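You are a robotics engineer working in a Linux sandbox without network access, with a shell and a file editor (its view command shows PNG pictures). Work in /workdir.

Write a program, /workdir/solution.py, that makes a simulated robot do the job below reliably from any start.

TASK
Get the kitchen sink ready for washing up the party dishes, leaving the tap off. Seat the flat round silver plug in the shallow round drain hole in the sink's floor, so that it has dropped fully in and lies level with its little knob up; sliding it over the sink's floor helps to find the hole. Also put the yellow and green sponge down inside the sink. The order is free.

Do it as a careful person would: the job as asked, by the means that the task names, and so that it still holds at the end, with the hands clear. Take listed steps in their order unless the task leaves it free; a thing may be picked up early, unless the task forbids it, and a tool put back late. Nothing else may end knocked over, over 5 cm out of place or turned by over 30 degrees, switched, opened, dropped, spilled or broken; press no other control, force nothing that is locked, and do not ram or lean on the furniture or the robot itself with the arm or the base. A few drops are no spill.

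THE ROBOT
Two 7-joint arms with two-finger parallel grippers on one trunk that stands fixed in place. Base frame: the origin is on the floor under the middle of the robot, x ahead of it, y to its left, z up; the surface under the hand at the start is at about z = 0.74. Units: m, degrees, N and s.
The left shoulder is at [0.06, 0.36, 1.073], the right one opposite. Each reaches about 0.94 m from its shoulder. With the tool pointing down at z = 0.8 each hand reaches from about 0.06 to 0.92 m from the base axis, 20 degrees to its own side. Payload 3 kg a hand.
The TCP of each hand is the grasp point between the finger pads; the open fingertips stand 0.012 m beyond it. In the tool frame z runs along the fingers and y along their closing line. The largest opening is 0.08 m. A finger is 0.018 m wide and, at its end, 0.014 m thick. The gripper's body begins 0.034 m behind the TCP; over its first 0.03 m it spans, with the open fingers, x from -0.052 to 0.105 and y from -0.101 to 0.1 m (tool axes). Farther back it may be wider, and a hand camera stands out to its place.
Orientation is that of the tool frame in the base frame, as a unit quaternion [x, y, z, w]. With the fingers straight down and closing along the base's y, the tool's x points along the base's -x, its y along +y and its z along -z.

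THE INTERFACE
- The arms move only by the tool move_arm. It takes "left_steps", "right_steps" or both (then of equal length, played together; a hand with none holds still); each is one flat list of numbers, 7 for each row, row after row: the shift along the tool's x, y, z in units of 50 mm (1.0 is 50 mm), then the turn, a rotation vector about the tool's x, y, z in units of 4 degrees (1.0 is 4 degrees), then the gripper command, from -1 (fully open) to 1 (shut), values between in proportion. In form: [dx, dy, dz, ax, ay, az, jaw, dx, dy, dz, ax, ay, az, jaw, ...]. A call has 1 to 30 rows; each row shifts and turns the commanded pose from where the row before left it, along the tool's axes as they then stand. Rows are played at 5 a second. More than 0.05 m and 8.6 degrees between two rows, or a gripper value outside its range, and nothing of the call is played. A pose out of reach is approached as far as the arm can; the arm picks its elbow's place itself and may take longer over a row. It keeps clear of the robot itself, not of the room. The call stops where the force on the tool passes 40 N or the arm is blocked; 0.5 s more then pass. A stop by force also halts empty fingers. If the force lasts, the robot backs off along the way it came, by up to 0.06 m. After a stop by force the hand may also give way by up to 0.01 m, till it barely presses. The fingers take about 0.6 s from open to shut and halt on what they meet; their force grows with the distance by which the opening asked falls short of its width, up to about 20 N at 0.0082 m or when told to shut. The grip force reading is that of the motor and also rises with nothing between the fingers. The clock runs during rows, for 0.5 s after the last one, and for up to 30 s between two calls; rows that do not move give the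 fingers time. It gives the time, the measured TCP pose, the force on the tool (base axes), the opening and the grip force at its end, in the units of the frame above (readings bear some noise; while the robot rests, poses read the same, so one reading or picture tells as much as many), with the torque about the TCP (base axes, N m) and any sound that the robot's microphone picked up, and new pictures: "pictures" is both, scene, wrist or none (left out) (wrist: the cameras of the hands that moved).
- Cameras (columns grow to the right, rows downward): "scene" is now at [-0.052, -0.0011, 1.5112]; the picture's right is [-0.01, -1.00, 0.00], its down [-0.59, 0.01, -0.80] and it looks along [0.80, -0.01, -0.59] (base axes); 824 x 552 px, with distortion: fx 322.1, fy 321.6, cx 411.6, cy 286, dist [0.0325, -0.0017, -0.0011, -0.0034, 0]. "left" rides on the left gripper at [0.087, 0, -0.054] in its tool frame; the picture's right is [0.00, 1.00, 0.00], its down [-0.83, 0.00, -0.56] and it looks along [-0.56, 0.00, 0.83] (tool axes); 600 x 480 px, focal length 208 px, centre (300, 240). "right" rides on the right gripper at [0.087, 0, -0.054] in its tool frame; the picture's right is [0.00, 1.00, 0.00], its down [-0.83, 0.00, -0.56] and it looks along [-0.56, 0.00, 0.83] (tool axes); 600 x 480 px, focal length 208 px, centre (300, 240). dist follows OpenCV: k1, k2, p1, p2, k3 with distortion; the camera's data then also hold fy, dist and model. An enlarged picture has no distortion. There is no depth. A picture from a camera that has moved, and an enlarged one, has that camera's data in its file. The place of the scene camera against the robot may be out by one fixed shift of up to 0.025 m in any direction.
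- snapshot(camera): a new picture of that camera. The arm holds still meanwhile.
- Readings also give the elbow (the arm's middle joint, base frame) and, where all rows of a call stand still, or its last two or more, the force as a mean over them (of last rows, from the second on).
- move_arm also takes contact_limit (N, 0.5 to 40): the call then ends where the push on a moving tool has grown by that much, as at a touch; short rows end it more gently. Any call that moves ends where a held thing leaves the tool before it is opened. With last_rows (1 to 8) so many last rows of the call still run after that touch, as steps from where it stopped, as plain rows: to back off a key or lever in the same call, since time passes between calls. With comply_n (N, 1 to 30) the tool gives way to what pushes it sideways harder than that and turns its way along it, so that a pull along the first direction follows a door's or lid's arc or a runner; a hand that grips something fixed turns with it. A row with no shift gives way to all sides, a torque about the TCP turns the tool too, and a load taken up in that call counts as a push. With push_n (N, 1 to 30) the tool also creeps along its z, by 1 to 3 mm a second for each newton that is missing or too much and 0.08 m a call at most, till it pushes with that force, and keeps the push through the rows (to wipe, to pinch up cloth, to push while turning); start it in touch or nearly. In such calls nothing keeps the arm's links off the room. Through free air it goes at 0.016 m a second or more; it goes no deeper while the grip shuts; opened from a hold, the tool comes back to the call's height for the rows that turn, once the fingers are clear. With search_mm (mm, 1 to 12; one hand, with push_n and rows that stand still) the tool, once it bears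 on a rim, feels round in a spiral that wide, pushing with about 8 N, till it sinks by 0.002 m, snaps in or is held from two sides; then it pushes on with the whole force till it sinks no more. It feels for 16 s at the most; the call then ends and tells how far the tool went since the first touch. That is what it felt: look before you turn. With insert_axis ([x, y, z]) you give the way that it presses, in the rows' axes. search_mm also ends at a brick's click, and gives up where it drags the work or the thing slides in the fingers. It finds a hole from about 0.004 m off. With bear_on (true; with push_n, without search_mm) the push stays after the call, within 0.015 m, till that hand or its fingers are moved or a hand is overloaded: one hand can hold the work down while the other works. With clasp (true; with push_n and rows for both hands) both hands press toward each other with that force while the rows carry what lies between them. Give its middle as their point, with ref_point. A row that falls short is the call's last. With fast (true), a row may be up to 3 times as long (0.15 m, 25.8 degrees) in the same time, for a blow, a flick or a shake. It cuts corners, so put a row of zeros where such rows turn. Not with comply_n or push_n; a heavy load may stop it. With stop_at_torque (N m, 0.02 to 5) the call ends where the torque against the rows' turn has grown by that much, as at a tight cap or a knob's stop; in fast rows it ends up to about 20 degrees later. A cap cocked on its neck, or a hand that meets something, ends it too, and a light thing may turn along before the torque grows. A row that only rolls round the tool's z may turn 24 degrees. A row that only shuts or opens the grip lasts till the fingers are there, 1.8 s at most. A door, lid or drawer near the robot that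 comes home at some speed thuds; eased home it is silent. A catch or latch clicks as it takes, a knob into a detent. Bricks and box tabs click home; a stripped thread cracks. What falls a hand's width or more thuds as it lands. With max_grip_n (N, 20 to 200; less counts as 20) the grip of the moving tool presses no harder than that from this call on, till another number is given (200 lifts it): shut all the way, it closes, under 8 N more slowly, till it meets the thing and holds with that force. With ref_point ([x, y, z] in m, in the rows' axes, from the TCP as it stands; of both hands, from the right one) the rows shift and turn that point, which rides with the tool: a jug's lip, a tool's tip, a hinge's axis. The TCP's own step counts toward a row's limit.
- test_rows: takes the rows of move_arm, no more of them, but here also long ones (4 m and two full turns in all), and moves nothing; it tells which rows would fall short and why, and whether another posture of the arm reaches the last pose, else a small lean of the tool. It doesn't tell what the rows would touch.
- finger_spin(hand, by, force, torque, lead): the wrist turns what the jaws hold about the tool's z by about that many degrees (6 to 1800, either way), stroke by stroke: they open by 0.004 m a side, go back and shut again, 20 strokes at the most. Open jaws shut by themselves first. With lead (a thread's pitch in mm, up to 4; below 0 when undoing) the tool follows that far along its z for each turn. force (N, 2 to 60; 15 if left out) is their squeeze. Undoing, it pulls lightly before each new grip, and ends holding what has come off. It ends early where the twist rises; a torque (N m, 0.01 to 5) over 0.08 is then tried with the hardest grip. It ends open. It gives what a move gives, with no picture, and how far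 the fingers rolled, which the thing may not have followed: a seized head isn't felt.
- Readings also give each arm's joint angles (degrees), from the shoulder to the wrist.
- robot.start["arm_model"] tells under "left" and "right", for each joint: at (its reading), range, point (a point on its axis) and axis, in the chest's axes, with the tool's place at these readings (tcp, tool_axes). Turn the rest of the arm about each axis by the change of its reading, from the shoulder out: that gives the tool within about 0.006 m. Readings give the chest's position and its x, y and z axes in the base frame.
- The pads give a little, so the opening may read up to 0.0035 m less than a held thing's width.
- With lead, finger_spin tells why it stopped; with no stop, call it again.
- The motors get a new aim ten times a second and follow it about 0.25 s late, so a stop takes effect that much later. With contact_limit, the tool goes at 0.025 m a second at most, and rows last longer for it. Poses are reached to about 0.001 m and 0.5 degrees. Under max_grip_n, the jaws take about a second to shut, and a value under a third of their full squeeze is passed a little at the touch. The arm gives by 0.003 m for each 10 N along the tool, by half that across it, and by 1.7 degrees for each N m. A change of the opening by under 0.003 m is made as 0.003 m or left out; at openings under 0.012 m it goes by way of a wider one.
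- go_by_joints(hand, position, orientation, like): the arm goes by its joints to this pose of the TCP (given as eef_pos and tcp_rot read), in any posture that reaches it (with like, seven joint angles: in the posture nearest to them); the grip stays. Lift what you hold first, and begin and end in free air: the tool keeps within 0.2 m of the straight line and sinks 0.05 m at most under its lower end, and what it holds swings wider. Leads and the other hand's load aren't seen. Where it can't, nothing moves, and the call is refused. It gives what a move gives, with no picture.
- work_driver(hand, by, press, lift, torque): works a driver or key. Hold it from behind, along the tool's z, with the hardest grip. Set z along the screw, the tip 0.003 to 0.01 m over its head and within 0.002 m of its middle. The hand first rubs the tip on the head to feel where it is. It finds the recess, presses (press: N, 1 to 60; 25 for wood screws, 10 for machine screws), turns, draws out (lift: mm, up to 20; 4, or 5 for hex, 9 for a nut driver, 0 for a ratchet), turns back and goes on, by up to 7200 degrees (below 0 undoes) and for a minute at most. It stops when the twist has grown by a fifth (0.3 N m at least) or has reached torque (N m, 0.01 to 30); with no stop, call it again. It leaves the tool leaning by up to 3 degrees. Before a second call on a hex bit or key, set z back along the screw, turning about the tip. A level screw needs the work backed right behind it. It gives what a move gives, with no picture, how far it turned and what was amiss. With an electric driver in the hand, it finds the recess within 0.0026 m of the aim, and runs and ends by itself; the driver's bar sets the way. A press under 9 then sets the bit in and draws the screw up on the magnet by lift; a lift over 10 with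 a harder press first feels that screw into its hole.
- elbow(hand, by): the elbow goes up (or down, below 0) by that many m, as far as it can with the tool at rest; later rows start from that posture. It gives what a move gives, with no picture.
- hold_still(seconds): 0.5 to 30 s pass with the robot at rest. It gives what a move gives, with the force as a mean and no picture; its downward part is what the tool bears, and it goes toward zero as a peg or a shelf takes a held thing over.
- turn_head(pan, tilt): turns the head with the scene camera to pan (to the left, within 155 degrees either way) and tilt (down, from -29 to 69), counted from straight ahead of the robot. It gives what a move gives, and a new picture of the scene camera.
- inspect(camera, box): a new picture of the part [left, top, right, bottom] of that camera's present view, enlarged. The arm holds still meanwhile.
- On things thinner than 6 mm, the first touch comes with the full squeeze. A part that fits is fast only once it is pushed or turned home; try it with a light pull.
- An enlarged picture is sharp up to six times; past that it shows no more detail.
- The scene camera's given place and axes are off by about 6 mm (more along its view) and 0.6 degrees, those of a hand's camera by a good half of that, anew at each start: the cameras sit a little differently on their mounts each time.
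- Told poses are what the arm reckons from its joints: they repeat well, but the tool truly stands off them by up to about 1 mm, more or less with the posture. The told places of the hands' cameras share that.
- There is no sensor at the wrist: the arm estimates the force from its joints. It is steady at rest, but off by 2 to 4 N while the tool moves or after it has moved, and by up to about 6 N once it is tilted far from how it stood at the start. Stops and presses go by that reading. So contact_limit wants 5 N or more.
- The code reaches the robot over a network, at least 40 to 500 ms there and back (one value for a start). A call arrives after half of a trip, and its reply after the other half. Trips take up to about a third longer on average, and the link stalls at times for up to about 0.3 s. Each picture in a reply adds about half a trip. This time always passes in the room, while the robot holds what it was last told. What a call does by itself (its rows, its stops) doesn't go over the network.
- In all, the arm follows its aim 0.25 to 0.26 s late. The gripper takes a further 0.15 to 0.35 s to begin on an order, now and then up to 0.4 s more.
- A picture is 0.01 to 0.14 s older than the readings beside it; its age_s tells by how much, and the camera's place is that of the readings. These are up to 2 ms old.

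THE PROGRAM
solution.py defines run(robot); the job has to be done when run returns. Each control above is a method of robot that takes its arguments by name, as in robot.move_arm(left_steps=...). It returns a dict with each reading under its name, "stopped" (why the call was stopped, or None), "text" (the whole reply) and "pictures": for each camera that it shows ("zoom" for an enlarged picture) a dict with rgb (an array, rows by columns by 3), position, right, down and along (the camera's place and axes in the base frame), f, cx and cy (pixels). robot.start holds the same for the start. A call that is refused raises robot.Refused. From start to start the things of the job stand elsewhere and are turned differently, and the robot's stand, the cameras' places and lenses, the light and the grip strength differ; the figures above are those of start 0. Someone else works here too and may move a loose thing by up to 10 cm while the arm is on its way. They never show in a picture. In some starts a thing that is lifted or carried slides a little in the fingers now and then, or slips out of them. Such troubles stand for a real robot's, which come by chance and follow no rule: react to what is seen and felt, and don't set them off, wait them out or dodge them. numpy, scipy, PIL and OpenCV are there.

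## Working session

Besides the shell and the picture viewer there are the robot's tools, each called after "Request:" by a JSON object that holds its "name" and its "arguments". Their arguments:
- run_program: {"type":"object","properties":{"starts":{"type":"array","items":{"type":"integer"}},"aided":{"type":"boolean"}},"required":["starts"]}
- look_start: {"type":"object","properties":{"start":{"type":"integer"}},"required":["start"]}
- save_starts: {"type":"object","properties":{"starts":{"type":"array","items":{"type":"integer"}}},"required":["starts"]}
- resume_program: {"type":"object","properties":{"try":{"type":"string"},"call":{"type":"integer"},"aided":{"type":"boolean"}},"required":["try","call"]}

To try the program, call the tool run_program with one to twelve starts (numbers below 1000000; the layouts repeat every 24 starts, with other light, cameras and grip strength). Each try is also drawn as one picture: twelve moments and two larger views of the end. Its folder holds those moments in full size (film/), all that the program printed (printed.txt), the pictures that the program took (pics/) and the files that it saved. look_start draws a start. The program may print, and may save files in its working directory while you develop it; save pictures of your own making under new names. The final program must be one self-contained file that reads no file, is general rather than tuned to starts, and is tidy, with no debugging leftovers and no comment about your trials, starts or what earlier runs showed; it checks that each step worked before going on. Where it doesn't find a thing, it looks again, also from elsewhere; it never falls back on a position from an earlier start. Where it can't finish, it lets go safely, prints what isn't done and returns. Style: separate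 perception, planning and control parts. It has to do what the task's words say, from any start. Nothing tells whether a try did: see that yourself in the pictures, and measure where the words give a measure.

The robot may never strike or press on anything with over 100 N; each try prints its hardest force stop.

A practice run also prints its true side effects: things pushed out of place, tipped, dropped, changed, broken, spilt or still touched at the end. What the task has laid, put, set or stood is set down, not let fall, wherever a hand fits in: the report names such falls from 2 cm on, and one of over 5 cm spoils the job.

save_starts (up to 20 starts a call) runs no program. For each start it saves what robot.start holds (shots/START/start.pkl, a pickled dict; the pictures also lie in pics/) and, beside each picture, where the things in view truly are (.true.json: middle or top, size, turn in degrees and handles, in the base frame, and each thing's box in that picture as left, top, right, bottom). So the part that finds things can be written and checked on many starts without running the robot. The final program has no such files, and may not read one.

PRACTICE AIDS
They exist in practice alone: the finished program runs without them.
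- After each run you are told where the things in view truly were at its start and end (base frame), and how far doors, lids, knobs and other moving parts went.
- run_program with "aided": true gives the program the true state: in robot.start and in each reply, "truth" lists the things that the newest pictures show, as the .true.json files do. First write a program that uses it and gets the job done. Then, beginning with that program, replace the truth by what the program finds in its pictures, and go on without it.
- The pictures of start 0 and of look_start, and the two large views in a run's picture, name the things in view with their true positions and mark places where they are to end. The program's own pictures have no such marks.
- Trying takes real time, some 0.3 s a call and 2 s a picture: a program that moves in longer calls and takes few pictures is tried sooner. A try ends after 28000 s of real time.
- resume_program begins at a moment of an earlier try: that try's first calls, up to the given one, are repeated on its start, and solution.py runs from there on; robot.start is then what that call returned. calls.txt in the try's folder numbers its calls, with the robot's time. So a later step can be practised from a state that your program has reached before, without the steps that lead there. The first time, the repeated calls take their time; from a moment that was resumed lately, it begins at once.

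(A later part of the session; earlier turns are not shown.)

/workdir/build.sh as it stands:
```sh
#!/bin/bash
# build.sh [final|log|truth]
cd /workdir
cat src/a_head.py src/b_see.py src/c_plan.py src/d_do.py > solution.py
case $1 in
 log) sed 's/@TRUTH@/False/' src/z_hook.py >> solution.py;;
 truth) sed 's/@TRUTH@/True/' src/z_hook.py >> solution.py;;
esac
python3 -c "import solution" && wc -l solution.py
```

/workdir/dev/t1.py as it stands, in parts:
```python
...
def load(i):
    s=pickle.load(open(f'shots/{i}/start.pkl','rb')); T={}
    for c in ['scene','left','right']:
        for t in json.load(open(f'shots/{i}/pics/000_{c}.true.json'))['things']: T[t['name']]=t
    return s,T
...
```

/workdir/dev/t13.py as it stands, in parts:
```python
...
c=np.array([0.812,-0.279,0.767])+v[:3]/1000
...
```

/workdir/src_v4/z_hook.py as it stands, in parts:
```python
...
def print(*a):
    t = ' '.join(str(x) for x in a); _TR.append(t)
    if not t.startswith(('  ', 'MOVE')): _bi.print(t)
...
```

```bash
cd /workdir && python3 - <<'EOF'
import glob,re,numpy as np,pickle
for r in sorted(glob.glob('runs/*/log.pkl')):
    st=int(re.search(r'start(\d+)',r).group(1))
    if st%24 not in(18,): continue
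    L=pickle.load(open(r,'rb')); seq=[]
    for e in L:
        t=e['truth'].get('plug')
        if t and (not seq or np.linalg.norm(np.array(t['centre'])-seq[-1])>0.004): seq.append(np.array(t['centre']))
    print(r[5:-8],' '.join('(%.3f %.3f r%.3f)'%(c[0],c[1],np.hypot(c[0]-.06,c[1]+.36)) for c in seq if c[2]>0.9))
EOF
grep -h MOVE runs/031_start258/trace.txt runs/031_start114/trace.txt
```

```text
013_start18 (0.931 -0.047 r0.926)
014_start18 (0.931 -0.047 r0.926) (0.882 -0.052 r0.878) (0.939 -0.067 r0.927) (0.974 -0.076 r0.957)
015_start18 (0.520 -0.089 r0.534)
016_start66 (0.931 -0.047 r0.926) (0.858 -0.069 r0.849) (0.739 -0.053 r0.745)
017_start66 (0.931 -0.047 r0.926) (0.874 -0.032 r0.878) (0.789 -0.046 r0.794)
018_start90 (0.931 -0.047 r0.926) (0.913 -0.050 r0.908) (0.902 -0.049 r0.898) (0.784 -0.052 r0.787) (0.877 -0.051 r0.873) (0.742 -0.056 r0.747)
019_start210 (0.931 -0.047 r0.926) (0.999 -0.073 r0.982)
031_start114 (0.931 -0.047 r0.926) (0.751 -0.055 r0.755)
031_start138 (0.931 -0.047 r0.926) (0.750 -0.064 r0.751)
031_start162 (0.931 -0.047 r0.926) (0.749 -0.052 r0.755)
031_start186 (0.931 -0.047 r0.926) (0.926 -0.050 r0.920) (0.743 -0.052 r0.749)
031_start234 (0.931 -0.047 r0.926) (0.745 -0.052 r0.751)
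031_start258 (0.931 -0.047 r0.926) (0.747 -0.066 r0.747) (0.796 -0.025 r0.809) (0.822 -0.003 r0.841) (0.736 -0.037 r0.749)
MOVE plug right carry [ 0.933 -0.046  0.932] y200 p-50 -> [ 0.749 -0.065  0.932] y200 p-50 gaps 0.011 0.011
MOVE plug right carry [ 0.748 -0.065  0.93 ] y23 p0 -> [ 0.824 -0.389  0.76 ] y16 p0 gaps 0.047 0.050
MOVE plug left carry [ 0.823 -0.001  0.932] y-190 p-20 -> [ 0.736 -0.037  0.932] y-190 p-20 gaps 0.045 0.045
MOVE plug right carry [ 0.736 -0.036  0.93 ] y26 p0 -> [ 0.824 -0.389  0.76 ] y31 p0 gaps 0.047 0.050
MOVE plug right carry [ 0.736 -0.037  0.93 ] y-19 p0 -> [ 0.824 -0.389  0.76 ] y-14 p0 gaps 0.047 0.050
MOVE sponge left carry [0.775 0.204 0.932] y-67 p-20 -> [0.66  0.09  0.932] y-67 p-20 gaps 0.028 0.044
MOVE sponge right carry [0.66  0.085 0.929] y-66 p0 -> [ 0.796 -0.52   0.759] y-74 p0 gaps 0.046 0.033
MOVE plug right carry [ 0.935 -0.046  0.932] y200 p-50 -> [ 0.746 -0.058  0.932] y200 p-50 gaps 0.011 0.011
MOVE plug right carry [ 0.752 -0.055  0.93 ] y-6 p0 -> [ 0.824 -0.39   0.76 ] y0 p0 gaps 0.047 0.050
MOVE sponge left carry [0.775 0.207 0.932] y-67 p-20 -> [0.636 0.119 0.932] y-67 p-20 gaps 0.030 0.044
MOVE sponge right carry [0.637 0.116 0.929] y-66 p0 -> [ 0.794 -0.52   0.759] y-75 p0 gaps 0.046 0.033
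```

```bash
cd /workdir && cp -r src src_v5 && ./build.sh final && (python3 -m pyflakes solution.py 2>&1 | head); awk 'length>120{print FILENAME": "FNR": "length}' solution.py; python3 - <<'EOF'
import ast,re
src=open('/workdir/solution.py').read(); tree=ast.parse(src)
names=[]
for n in ast.walk(tree):
    if isinstance(n,(ast.FunctionDef,ast.ClassDef)): names.append(n.name)
for n in tree.body:
    if isinstance(n,ast.Assign):
        for t in n.targets: names+= [e.id for e in (t.elts if isinstance(t,ast.Tuple) else [t])]
    if isinstance(n,(ast.Import,ast.ImportFrom)): names+=[a.asname or a.name for a in n.names]
print([n for n in set(names) if len(re.findall(r'\b%s\b'%n,src))<2])
print([l for l in src.split('\n') if re.search(r'\b(open\(|truth|debug|TODO|start \d|trial)',l)])
EOF
grep -n "#" solution.py | grep -v "^[0-9]*:# ---" | cut -c1-170
```

```text
1292 solution.py
python3.13: No module named pyflakes
[]
[]
17:# The sink unit, in its own frame: from the middle of the bowl, u toward the wall, v to the left.
26:DRAIN_RINGS = [(0.01, 0.018), (0.0205, 0.0285), (0.031, 0.039)]  # bright, black and bright while it is open
33:# The things to be handled.
36:PLUG_CIRCLES = [(PLUG_RADIUS, 0.002), (0.028, 0.005), (0.009, 0.024)]  # radius and height: edge, shoulder, knob
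37:UNDERSIDE_CIRCLES = [(PLUG_RADIUS, 0.0015), (0.027, 0.008), (0.006, 0.0085)]  # edge, hollow, stub
38:OVERTURNED_TILT, OVERTURNED_MIDDLE = 138, 0.026  # leaning on its knob: the tilt, and the height of the disc's middle
39:SPONGE_SIZES = [(0.092, 0.062, 0.032), (0.092, 0.032, 0.062), (0.062, 0.032, 0.092)]  # as it may lie
43:# Geometry
119:    base: float  # height of the surface that it lies on
120:    size: tuple  # length, width, height
121:    yaw: float = 0.0  # of its length; of an overturned plug, toward its raised edge
138:# Perception
296:        wanted -= wanted.mean(1, keepdims=True)  # so that straight edges count for nothing
388:        least_score = 0.9 if sink.on_rim(plug.xy) else 1.35  # only on wood does its grey add to the score
473:# Planning
480:SPAN_MIN, SPAN_EASY, SPAN_MAX = 0.22, 0.695, 0.719  # from shoulder to wrist
481:YAW_MIDDLE, YAW_PLAY = 45, 155  # the last joint's range, counted inward from the arm's bearing
484:# Balls (x, y, z, radius) that enclose the gripper, its camera and the wrist, in the tool frame.
491:CLUTTER_TOP = 1.14  # nothing on the worktop is taken to be taller
499:SWEEP_U, SWEEP_Z = (-0.12, -0.235), 0.929  # out over the bowl's front rim, with the fingertips just clear of it
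500:DETOUR_COST, DRAG_COST = 0.06, 0.15  # costs are counted like missing clearance
591:    rise += np.radians(12)  # the forearm's axis passes above the elbow
625:    # Clearance
677:    # Places to look from and to rest at
702:    # Routes
754:    # Handling
854:# Control
859:FAST, SLOW, CREEP = 0.04, 0.01, 0.003  # length of a row
881:        self.camera_offset = np.zeros(3)  # from its told place, in the tool's axes
1008:        self.expected = {}  # where each thing was last seen or let go
1011:    # Getting about
1033:    # Looking
1138:    # Handling
1150:        # From here an overturned plug may show only its edge, so the grip has to tell whether it is still there.
1198:            if arm.width > EMPTY_WIDTH:  # still in the fingers, so it goes back to where it came from
```

```bash
cd /workdir && ls dev runs | tr '\n' ' '; echo; for r in runs/00[1-9]_* runs/02[02]_* runs/023_*; do echo "== $r: $(wc -l < $r/printed.txt) lines"; done 2>/dev/null | head -50; grep -l "search_mm" runs/*/solution.py | head
```

```text
dev: base.py col.py cover.py ed.py exp_drop.py exp_grip.py exp_over.py exp_turn.py forcedrag.py lay.py logs.py mont.py summ.py swivel.py t1.py t10.py t11.py t12.py t13.py t14.py t15.py t16.py t17.py t18.py t19.py t2.py t20.py t21.py t3.py t4.py t5.py t6.py t7.py t8.py t9.py  runs: 003_start1 004_start1 004_start2 005_start5 006_start13 007_start13 008_start13 009_start18 010_start6 011_start0 012_start0 012_start1 013_start13 013_start18 013_start22 013_start7 014_start100 014_start101 014_start104 014_start105 014_start106 014_start107 014_start119 014_start18 015_start18 016_start66 016_start69 017_start48 017_start57 017_start66 018_start31 018_start57 018_start90 019_start200 019_start201 019_start202 019_start203 019_start204 019_start205 019_start206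 019_start207 019_start208 019_start209 019_start210 019_start211 020_start0 021_start212 021_start213 021_start214 021_start215 021_start216 021_start217 021_start218 021_start219 021_start220 021_start221 021_start222 021_start223 022_start220 023_start220 024_start296 024_start297 024_start305 024_start312 024_start316 024_start319 025_start305 026_start305 027_start305 028_start203 028_start7 029_start0 029_start1 029_start2 029_start3 029_start4 029_start5 029_start7 029_start8 030_start2 030_start3 030_start4 030_start7 030_start8 031_start114 031_start119 031_start138 031_start143 031_start162 031_start186 031_start234 031_start258 
== runs/003_start1: 115 lines
== runs/004_start1: 46 lines
== runs/004_start2: 46 lines
== runs/005_start5: 14 lines
== runs/006_start13: 57 lines
== runs/007_start13: 33 lines
== runs/008_start13: 18 lines
== runs/009_start18: 51 lines
== runs/020_start0: 15 lines
== runs/022_start220: 10 lines
== runs/023_start220: 9 lines
runs/008_start13/solution.py
```

```bash
cd /workdir && for r in 005_start5 006_start13 007_start13 008_start13 020_start0; do echo "== $r"; cut -c1-230 runs/$r/printed.txt | head -40; done; grep -n -B12 -A8 search_mm runs/008_start13/solution.py | cut -c1-200
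```

```text
== 005_start5
 go [0.4  0.45 1.25] t 3.0 [0.4001, 0.4499, 1.2499] [0.0, 1.0, -0.001, 0.001] F [1.5, -0.9, 1.3] w 0.08 0.1 
 go [0.659 0.056 1.   ] t 6.5 [0.6591, 0.0556, 0.9995] [0.0, 1.0, -0.001, -0.001] F [0.9, -0.8, 0.1] w 0.08 0.2 
   PLUG ([0.659, 0.056, 0.923], 0, [0.91, 0.937], [[0.659, 0.056, 0.932]], [0.068, 0.068, 0.027])
 go [0.659 0.056 0.96 ] t 7.5 [0.6589, 0.0554, 0.9593] [-0.001, 1.0, -0.001, -0.001] F [-0.3, 0.3, -0.6] w 0.08 0.1 
 go [0.659 0.056 0.93 ] t 9.4 [0.6595, 0.0555, 0.9289] [-0.001, 1.0, 0.0, -0.001] F [0.8, 0.4, 0.6] w 0.08 0.0 
grip 1 t 11.0 [0.6595, 0.0554, 0.9289] [-0.001, 1.0, 0.0, -0.001] F [0.7, 0.5, 0.6] w 0.0 26.4 
 go [0.659 0.056 0.96 ] t 12.4 [0.6591, 0.0555, 0.9594] [-0.001, 1.0, 0.0, -0.001] F [-0.4, 1.6, -2.6] w 0.0 26.2 
 go [ 0.793 -0.34   0.96 ] t 15.8 [0.7933, -0.3408, 0.9594] [-0.001, 1.0, 0.001, -0.002] F [0.1, 0.3, -0.3] w 0.0 26.0 
 go [ 0.823 -0.34   0.78 ] t 18.0 [0.8235, -0.3409, 0.7795] [-0.001, 1.0, 0.0, -0.001] F [0.0, 0.3, -1.1] w 0.0 26.2 
   PLUG ([0.743, 0.082, 0.923], 0, [0.91, 0.937], [[0.743, 0.082, 0.932]], [0.068, 0.068, 0.027])
offset 0 0
 go [ 0.823 -0.34   0.775] t 18.9 [0.8235, -0.3411, 0.7743] [-0.001, 1.0, 0.0, -0.001] F [0.1, -0.3, -0.6] w 0.0 26.2 
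 go [ 0.823 -0.34   0.745] t 21.8 [0.8234, -0.3406, 0.7518] [-0.001, 1.0, 0.0, -0.001] F [0.0, 0.4, 0.8] w 0.0 26.0 stopped in row 11 (right hand): the force on the tool changed by as mu
   PLUG ([0.743, 0.082, 0.923], 0, [0.91, 0.937], [[0.743, 0.082, 0.932]], [0.068, 0.068, 0.027])
== 006_start13
 go [0.4  0.45 1.25] t 3.0 [0.3998, 0.4498, 1.2504] [0.0, 1.0, -0.001, 0.001] F [2.1, 0.1, 1.5] w 0.08 0.0 
 go [0.695 0.055 0.98 ] t 6.6 [0.695, 0.0545, 0.981] [0.001, 1.0, 0.0, -0.001] F [-1.3, 0.7, 0.6] w 0.08 0.1 
 go [0.695 0.055 0.93 ] t 8.3 [0.6952, 0.0553, 0.9307] [0.0, 1.0, 0.001, 0.0] F [2.3, 1.0, -0.3] w 0.08 0.1 
   PLUG ([0.695, 0.055, 0.923], 0, [0.91, 0.937], [[0.695, 0.055, 0.932]], [0.068, 0.068, 0.027])
grip 1 t 9.9 [0.6952, 0.0552, 0.9302] [0.0, 1.0, 0.001, -0.001] F [2.3, 0.4, 0.4] w 0.02 38.2 
 go [0.695 0.055 0.96 ] t 11.2 [0.6953, 0.0548, 0.9597] [0.0, 1.0, 0.0, -0.001] F [-0.8, -0.2, -1.8] w 0.02 38.3 
 go [ 0.793 -0.34   0.96 ] t 14.6 [0.7936, -0.3395, 0.9596] [0.0, 1.0, 0.001, -0.001] F [-0.6, -0.5, -0.7] w 0.02 37.8 
 go [ 0.823 -0.34   0.78 ] t 16.8 [0.824, -0.3396, 0.7803] [0.0, 1.0, 0.001, 0.0] F [-0.1, 0.7, -1.8] w 0.02 37.8 
   PLUG ([0.824, -0.339, 0.774], 0, [0.76, 0.787], [[0.824, -0.339, 0.783]], [0.068, 0.068, 0.027])
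offset 0 0
 go [ 0.823 -0.34   0.775] t 17.7 [0.8239, -0.3396, 0.7755] [0.0, 1.0, 0.001, 0.0] F [1.1, -0.3, -1.6] w 0.02 37.7 
 go [ 0.823 -0.34   0.745] t 19.8 [0.8237, -0.3398, 0.7602] [0.0, 1.0, 0.001, 0.0] F [0.1, -1.1, 0.9] w 0.02 37.7 stopped in row 8 (right hand): the force on the tool changed by as muc
   PLUG ([0.824, -0.339, 0.754], 0, [0.74, 0.767], [[0.824, -0.339, 0.763]], [0.068, 0.068, 0.027])
 go [ 0.8237 -0.3398  0.775 ] t 20.7 [0.8233, -0.3397, 0.7738] [0.0, 1.0, 0.001, -0.001] F [-0.8, -0.5, -3.0] w 0.02 38.0 
offset 0 0.075
 go [ 0.823 -0.265  0.775] t 22.0 [0.8225, -0.2653, 0.7743] [0.001, 1.0, 0.0, -0.001] F [0.4, -1.3, -0.5] w 0.02 37.8 
 go [ 0.823 -0.265  0.745] t 24.1 [0.823, -0.2647, 0.7601] [0.0, 1.0, 0.001, 0.0] F [0.5, -0.3, -0.9] w 0.02 37.5 stopped in row 7 (right hand): the force on the tool changed by as muc
   PLUG ([0.823, -0.265, 0.754], 0, [0.74, 0.767], [[0.823, -0.265, 0.763]], [0.068, 0.068, 0.027])
 go [ 0.823  -0.2647  0.775 ] t 25.0 [0.8224, -0.2648, 0.7748] [0.0, 1.0, 0.001, -0.001] F [-0.8, 0.0, -0.6] w 0.02 37.8 
offset 0 0.002
 go [ 0.823 -0.338  0.775] t 26.2 [0.8229, -0.3382, 0.7752] [0.0, 1.0, -0.001, 0.0] F [1.2, 0.8, -0.3] w 0.02 38.4 
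 go [ 0.823 -0.338  0.745] t 28.5 [0.8233, -0.3383, 0.7602] [0.0, 1.0, -0.001, 0.0] F [1.4, 0.1, -1.9] w 0.02 37.5 stopped in row 9 (right hand): the force on the tool changed by as muc
   PLUG ([0.823, -0.338, 0.754], 0, [0.74, 0.767], [[0.823, -0.338, 0.763]], [0.068, 0.068, 0.027])
 go [ 0.8233 -0.3383  0.775 ] t 29.4 [0.8229, -0.3383, 0.7739] [0.0, 1.0, -0.001, -0.001] F [1.1, -0.4, -1.6] w 0.02 37.7 
offset 0 0.004
 go [ 0.823 -0.336  0.775] t 30.3 [0.823, -0.3357, 0.7747] [0.0, 1.0, -0.001, 0.0] F [0.7, -0.1, -0.2] w 0.02 38.1 
 go [ 0.823 -0.336  0.745] t 32.5 [0.8231, -0.3359, 0.7599] [0.0, 1.0, -0.001, 0.0] F [0.5, -0.2, 0.1] w 0.02 38.3 stopped in row 7 (right hand): the force on the tool changed by as muc
   PLUG ([0.823, -0.336, 0.754], 0, [0.74, 0.767], [[0.823, -0.336, 0.763]], [0.068, 0.068, 0.027])
 go [ 0.8231 -0.3359  0.775 ] t 33.3 [0.8227, -0.3357, 0.7756] [0.0, 1.0, -0.001, 0.0] F [0.4, -0.9, -1.1] w 0.02 38.2 
offset 0 0.007
 go [ 0.823 -0.333  0.775] t 34.2 [0.8221, -0.3333, 0.7755] [0.0, 1.0, -0.001, 0.0] F [0.7, -0.9, -1.9] w 0.02 38.0 
 go [ 0.823 -0.333  0.745] t 36.3 [0.8227, -0.3334, 0.7601] [0.0, 1.0, -0.001, 0.0] F [1.4, -1.4, -0.9] w 0.02 37.8 stopped in row 8 (right hand): the force on the tool changed by as muc
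   PLUG ([0.823, -0.333, 0.754], 0, [0.74, 0.767], [[0.823, -0.333, 0.763]], [0.068, 0.068, 0.027])
 go [ 0.8227 -0.3334  0.775 ] t 37.2 [0.8223, -0.3333, 0.7746] [0.0, 1.0, -0.001, -0.001] F [-0.2, -1.1, -0.9] w 0.02 37.8 
offset 0.003 0
 go [ 0.826 -0.34   0.775] t 38.0 [0.8261, -0.3399, 0.7747] [0.0, 1.0, -0.001, 0.0] F [0.8, 0.3, -1.7] w 0.02 37.6 
 go [ 0.826 -0.34   0.745] t 40.1 [0.8258, -0.3397, 0.7602] [0.0, 1.0, -0.001, 0.0] F [-0.6, -0.9, 0.1] w 0.02 38.2 stopped in row 7 (right hand): the force on the tool changed by as muc
   PLUG ([0.826, -0.339, 0.754], 0, [0.74, 0.767], [[0.826, -0.339, 0.763]], [0.068, 0.068, 0.027])
 go [ 0.8258 -0.3397  0.775 ] t 41.1 [0.8252, -0.3396, 0.7735] [0.0, 1.0, 0.003, -0.001] F [1.1, -0.8, -0.9] w 0.02 38.4 
offset -0.003 0
== 007_start13
offset 0 0 [-0.0004 -0.0005  0.0203] [-0.2, -1.1, 0.2] 0.02
offset 0 0.009 [0.0004 0.0094 0.0202] [0.5, -1.2, 1.4] 0.02
offset 0 0.012 [-0.0003  0.0119  0.0204] [0.8, 0.0, -0.5] 0.02
offset 0 0.015 [-0.0003  0.0147  0.0201] [0.2, -0.4, -0.4] 0.02
offset 0 0.02 [0.0002 0.02   0.02  ] [-0.2, 0.8, 0.2] 0.02
offset 0 0.03 [0.0001 0.0298 0.0201] [0.2, 0.2, -0.2] 0.02
offset 0 0.045 [0.0008 0.0454 0.02  ] [0.3, 0.0, -1.4] 0.02
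offset 0 0.06 [-0.001   0.0605  0.0201] [-0.9, 0.2, 0.4] 0.0197
offset 0 0.07 [0.0004 0.0696 0.0203] [0.4, -1.2, -0.3] 0.0197
offset 0 0.08 [0.0003 0.0798 0.02  ] [0.1, 0.3, -0.3] 0.0197
offset 0 0.09 [-0.0002  0.0897  0.02  ] [0.0, -0.7, -0.5] 0.0197
offset 0 0.1 [-0.0005  0.1001  0.02  ] [-1.0, 0.5, -0.9] 0.0197
offset 0 -0.009 [ 0.0008 -0.009   0.0203] [0.6, -1.0, -0.9] 0.0197
offset 0 -0.012 [ 0.0001 -0.012   0.0202] [0.6, 0.0, -1.3] 0.0197
offset 0 -0.02 [-0.0001 -0.02    0.02  ] [-1.7, -1.0, -1.0] 0.0197
offset 0.006 0 [ 0.0057 -0.0001  0.0204] [0.7, -2.0, 0.5] 0.0197
offset 0.009 0 [ 0.0091 -0.0001  0.02  ] [-0.1, -0.9, 0.1] 0.0197
offset 0.012 0 [0.0125 0.0004 0.0201] [0.6, -0.3, 1.0] 0.0197
offset 0.02 0 [ 0.0198 -0.0001  0.02  ] [0.2, -1.3, -0.1] 0.0197
offset -0.006 0 [-0.0065 -0.0002  0.0199] [1.2, -0.5, 1.2] 0.0197
offset -0.009 0 [-0.0086  0.0002  0.0202] [0.2, -0.7, 0.1] 0.0197
offset -0.012 0 [-0.012  -0.0001  0.0201] [-0.2, 0.4, -0.2] 0.0197
offset -0.02 0 [-0.0202 -0.0001  0.0201] [-0.1, -0.4, 0.1] 0.0197
   PLUG ([0.823, -0.245, 0.753], 0, [0.74, 0.767], [[0.823, -0.245, 0.762]], [0.068, 0.068, 0.027])
offset 0 0 [0.0001 0.0001 0.0116] [0.7, -0.3, 0.6] 0.0
offset -0.01 0 [-0.0094 -0.0001  0.0115] [0.0, -0.7, 0.6] 0.0
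offset -0.02 0 [-0.0202  0.0001  0.0116] [-0.3, 0.1, 0.8] 0.0
offset -0.025 0 [-0.0252 -0.0002  0.0118] [-0.1, -0.3, 1.1] 0.0
offset -0.03 0 [-0.0298  0.0003  0.0117] [0.0, -1.5, -0.3] 0.0
offset -0.035 0 [-0.0348 -0.0004  0.0115] [-0.2, -0.5, 0.8] 0.0
offset -0.04 0 [-0.0401  0.0005  0.0117] [0.9, -0.1, 0.4] 0.0
offset -0.05 0 [-0.0495 -0.0003  0.0115] [0.0, 0.5, 2.0] 0.0099
offset -0.06 0 [-0.06   -0.0003  0.0117] [0.4, -1.6, 0.7] 0.0
== 008_start13
 go [ 0.823 -0.34   0.775] t 17.7 [0.8226, -0.3406, 0.7744] [0.0, 1.0, 0.001, 0.0] F [1.1, -0.2, -1.6] w 0.02 38.0 
 go [ 0.823 -0.34   0.745] t 19.8 [0.8226, -0.3405, 0.7603] [0.0, 1.0, 0.001, 0.0] F [-0.2, -1.1, 0.2] w 0.02 38.3 stopped in row 7 (right hand): the force on the tool changed by as muc
search t 37.0 [0.829, -0.3383, 0.7597] [0.0, 1.0, 0.002, 0.001] F [-4.0, 4.2, 8.3] w 0.0197 37.8 
   TEXT ['the right tool went since the first touch: [0.0059, 0.0021, -0.0001]']
   PLUG ([0.829, -0.338, 0.753], 0, [0.74, 0.767], [[0.829, -0.338, 0.762]], [0.068, 0.068, 0.027])
 go [ 0.823 -0.34   0.775] t 37.9 [0.8217, -0.3434, 0.7695] [0.0, 1.0, -0.003, -0.001] F [1.0, -0.2, -2.3] w 0.0197 38.1 
 go [ 0.823 -0.34   0.745] t 39.7 [0.8222, -0.3431, 0.7602] [0.0, 1.0, -0.003, 0.0] F [0.2, -1.0, -0.7] w 0.0197 37.4 stopped in row 6 (right hand): the force on the tool changed by as muc
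push t 42.4 [0.8252, -0.3429, 0.7593] [0.001, 1.0, -0.003, 0.008] F [-11.6, -1.1, 28.1] w 0.0197 38.1 
   TEXT []
   PLUG ([0.825, -0.343, 0.753], 0, [0.74, 0.767], [[0.825, -0.343, 0.762]], [0.068, 0.068, 0.027])
 go [ 0.823 -0.34   0.78 ] t 43.2 [0.8199, -0.3396, 0.7618] [0.001, 1.0, -0.002, -0.007] F [0.7, -1.4, -0.6] w 0.0197 38.3 
 go [ 0.803 -0.34   0.98 ] t 45.3 [0.8033, -0.3406, 0.9617] [0.001, 1.0, -0.002, -0.008] F [0.1, 0.3, -1.7] w 0.0197 38.1 
 go [ 0.62 -0.1   1.  ] t 48.1 [0.6205, -0.1016, 0.9856] [-0.003, 1.0, -0.002, -0.01] F [0.5, -0.7, -1.4] w 0.0197 37.5 
 go [ 0.62 -0.1   1.15] t 49.8 [0.6233, -0.1013, 1.1353] [-0.003, 1.0, -0.002, -0.01] F [1.3, -0.9, -2.5] w 0.0197 38.2 
 go [ 0.62 -0.    1.2 ] t 54.0 [0.6242, -0.0017, 1.1852] [-0.538, 0.545, 0.459, 0.45] F [2.1, -0.2, -1.0] w 0.0197 38.6 
 go [0.62 0.22 1.2 ] t 57.9 [0.6199, 0.219, 1.2006] [0.58, 0.578, -0.407, 0.406] F [-3.5, 0.4, 1.1] w 0.08 0.1 
   PLUG ([0.624, 0.006, 1.184], 79, [1.138, 1.231], [[0.624, -0.003, 1.186]], [0.068, 0.068, 0.027])
   PLUG ([0.624, 0.005, 1.184], 79, [1.137, 1.231], [[0.624, -0.004, 1.186]], [0.068, 0.068, 0.027])
== 020_start0
[0.6153, -0.2984, 1.1775] | None | ["right joints allow a turn about the tool's z of: [110.0, -210.0]"]
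['stopped', 'text', 'time', 'left_eef_pos', 'left_tcp_rot', 'left_force', 'left_mean force', 'left_ft_torque', 'left_gripper_width', 'left_finger_force', 'left_joint angles', 'left_elbow', 'right_eef_pos', 'right_tcp_rot', 'right_
[0.7941, -0.2987, 1.1763] | None | ['right hand out of reach, approached as far as the arm can: row 5 (row 5: the arm is stretched; short by 0.021 m and 0.0 degrees)', "right joints allow a turn about the tool's z of: [110.0, -220
[0.7938, -0.2987, 1.1766] | None | ["right joints allow a turn about the tool's z of: [110.0, -220.0]"]
[0.754, -0.299, 1.1767] | None | ["right joints allow a turn about the tool's z of: [120.0, -220.0]"]
[0.4757, -0.2976, 1.1756] | None | ["right joints allow a turn about the tool's z of: [120.0, -280.0]"]
[0.4739, -0.2989, 1.1761] | None | ["right joints allow a turn about the tool's z of: [120.0, -280.0]"]
1.0 [0.4738, -0.2986, 1.1749]
1.0 [0.4738, -0.2989, 1.1739]
1.0 [0.4739, -0.2988, 1.1728]
1.0 [0.4739, -0.2987, 1.1719]
-1.0 [0.4738, -0.2988, 1.1728]
-1.0 [0.4739, -0.2988, 1.1739]
-1.0 [0.4736, -0.2987, 1.1746]
-1.0 [0.4739, -0.2985, 1.176]
38-    c=robot.snapshot(camera=h)['pictures'][h]
39-    u,v=proj(c,P); z=(np.array(P)-c['position'])@c['along']; r=half*c['f']/z
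40-    return robot.inspect(camera=h,box=[int(u-r),int(v-r),int(u+r),int(v+r)])
41-def pl(rep):
42-    t=truth(rep,'plug'); print('   PLUG',t and (t['centre'],t['tilt'],t['foot_top_z'],t['handles'],t['size']))
43-    return t
44-def extra(rep):
45-    print('   TEXT',[l for l in rep['text'].split('\n') if not l.startswith(('left_','right_','chest','head','time','right joints','left joints'))])
46-def run(robot):
47-    h=H(robot); drain=np.array([0.823,-0.34,0.74])
48-    h.go('right',[drain[0],drain[1],0.775],down(0))
49-    h.go('right',[drain[0],drain[1],0.745],down(0),step=0.003,contact_limit=6)
50:    h.still('right',5,'search',push_n=15,search_mm=6,pictures='wrist'); extra(h.last); pl(h.last)
51-    h.go('right',[drain[0],drain[1],0.775],down(0))
52-    h.go('right',[drain[0],drain[1],0.745],down(0),step=0.003,contact_limit=6)
53-    h.still('right',10,'push',push_n=30,pictures='wrist'); extra(h.last); pl(h.last)
54-    h.go('right',[drain[0],drain[1],0.78],down(0))
55-    h.go('right',[drain[0]-0.02,drain[1],0.98],down(0))
56-    h.go('right',[0.62,-0.1,1.0],down(0))
57-    h.go('right',[0.62,-0.1,1.15],down(0))
58-    h.go('right',[0.62,-0.0,1.2],down(90,80))
```

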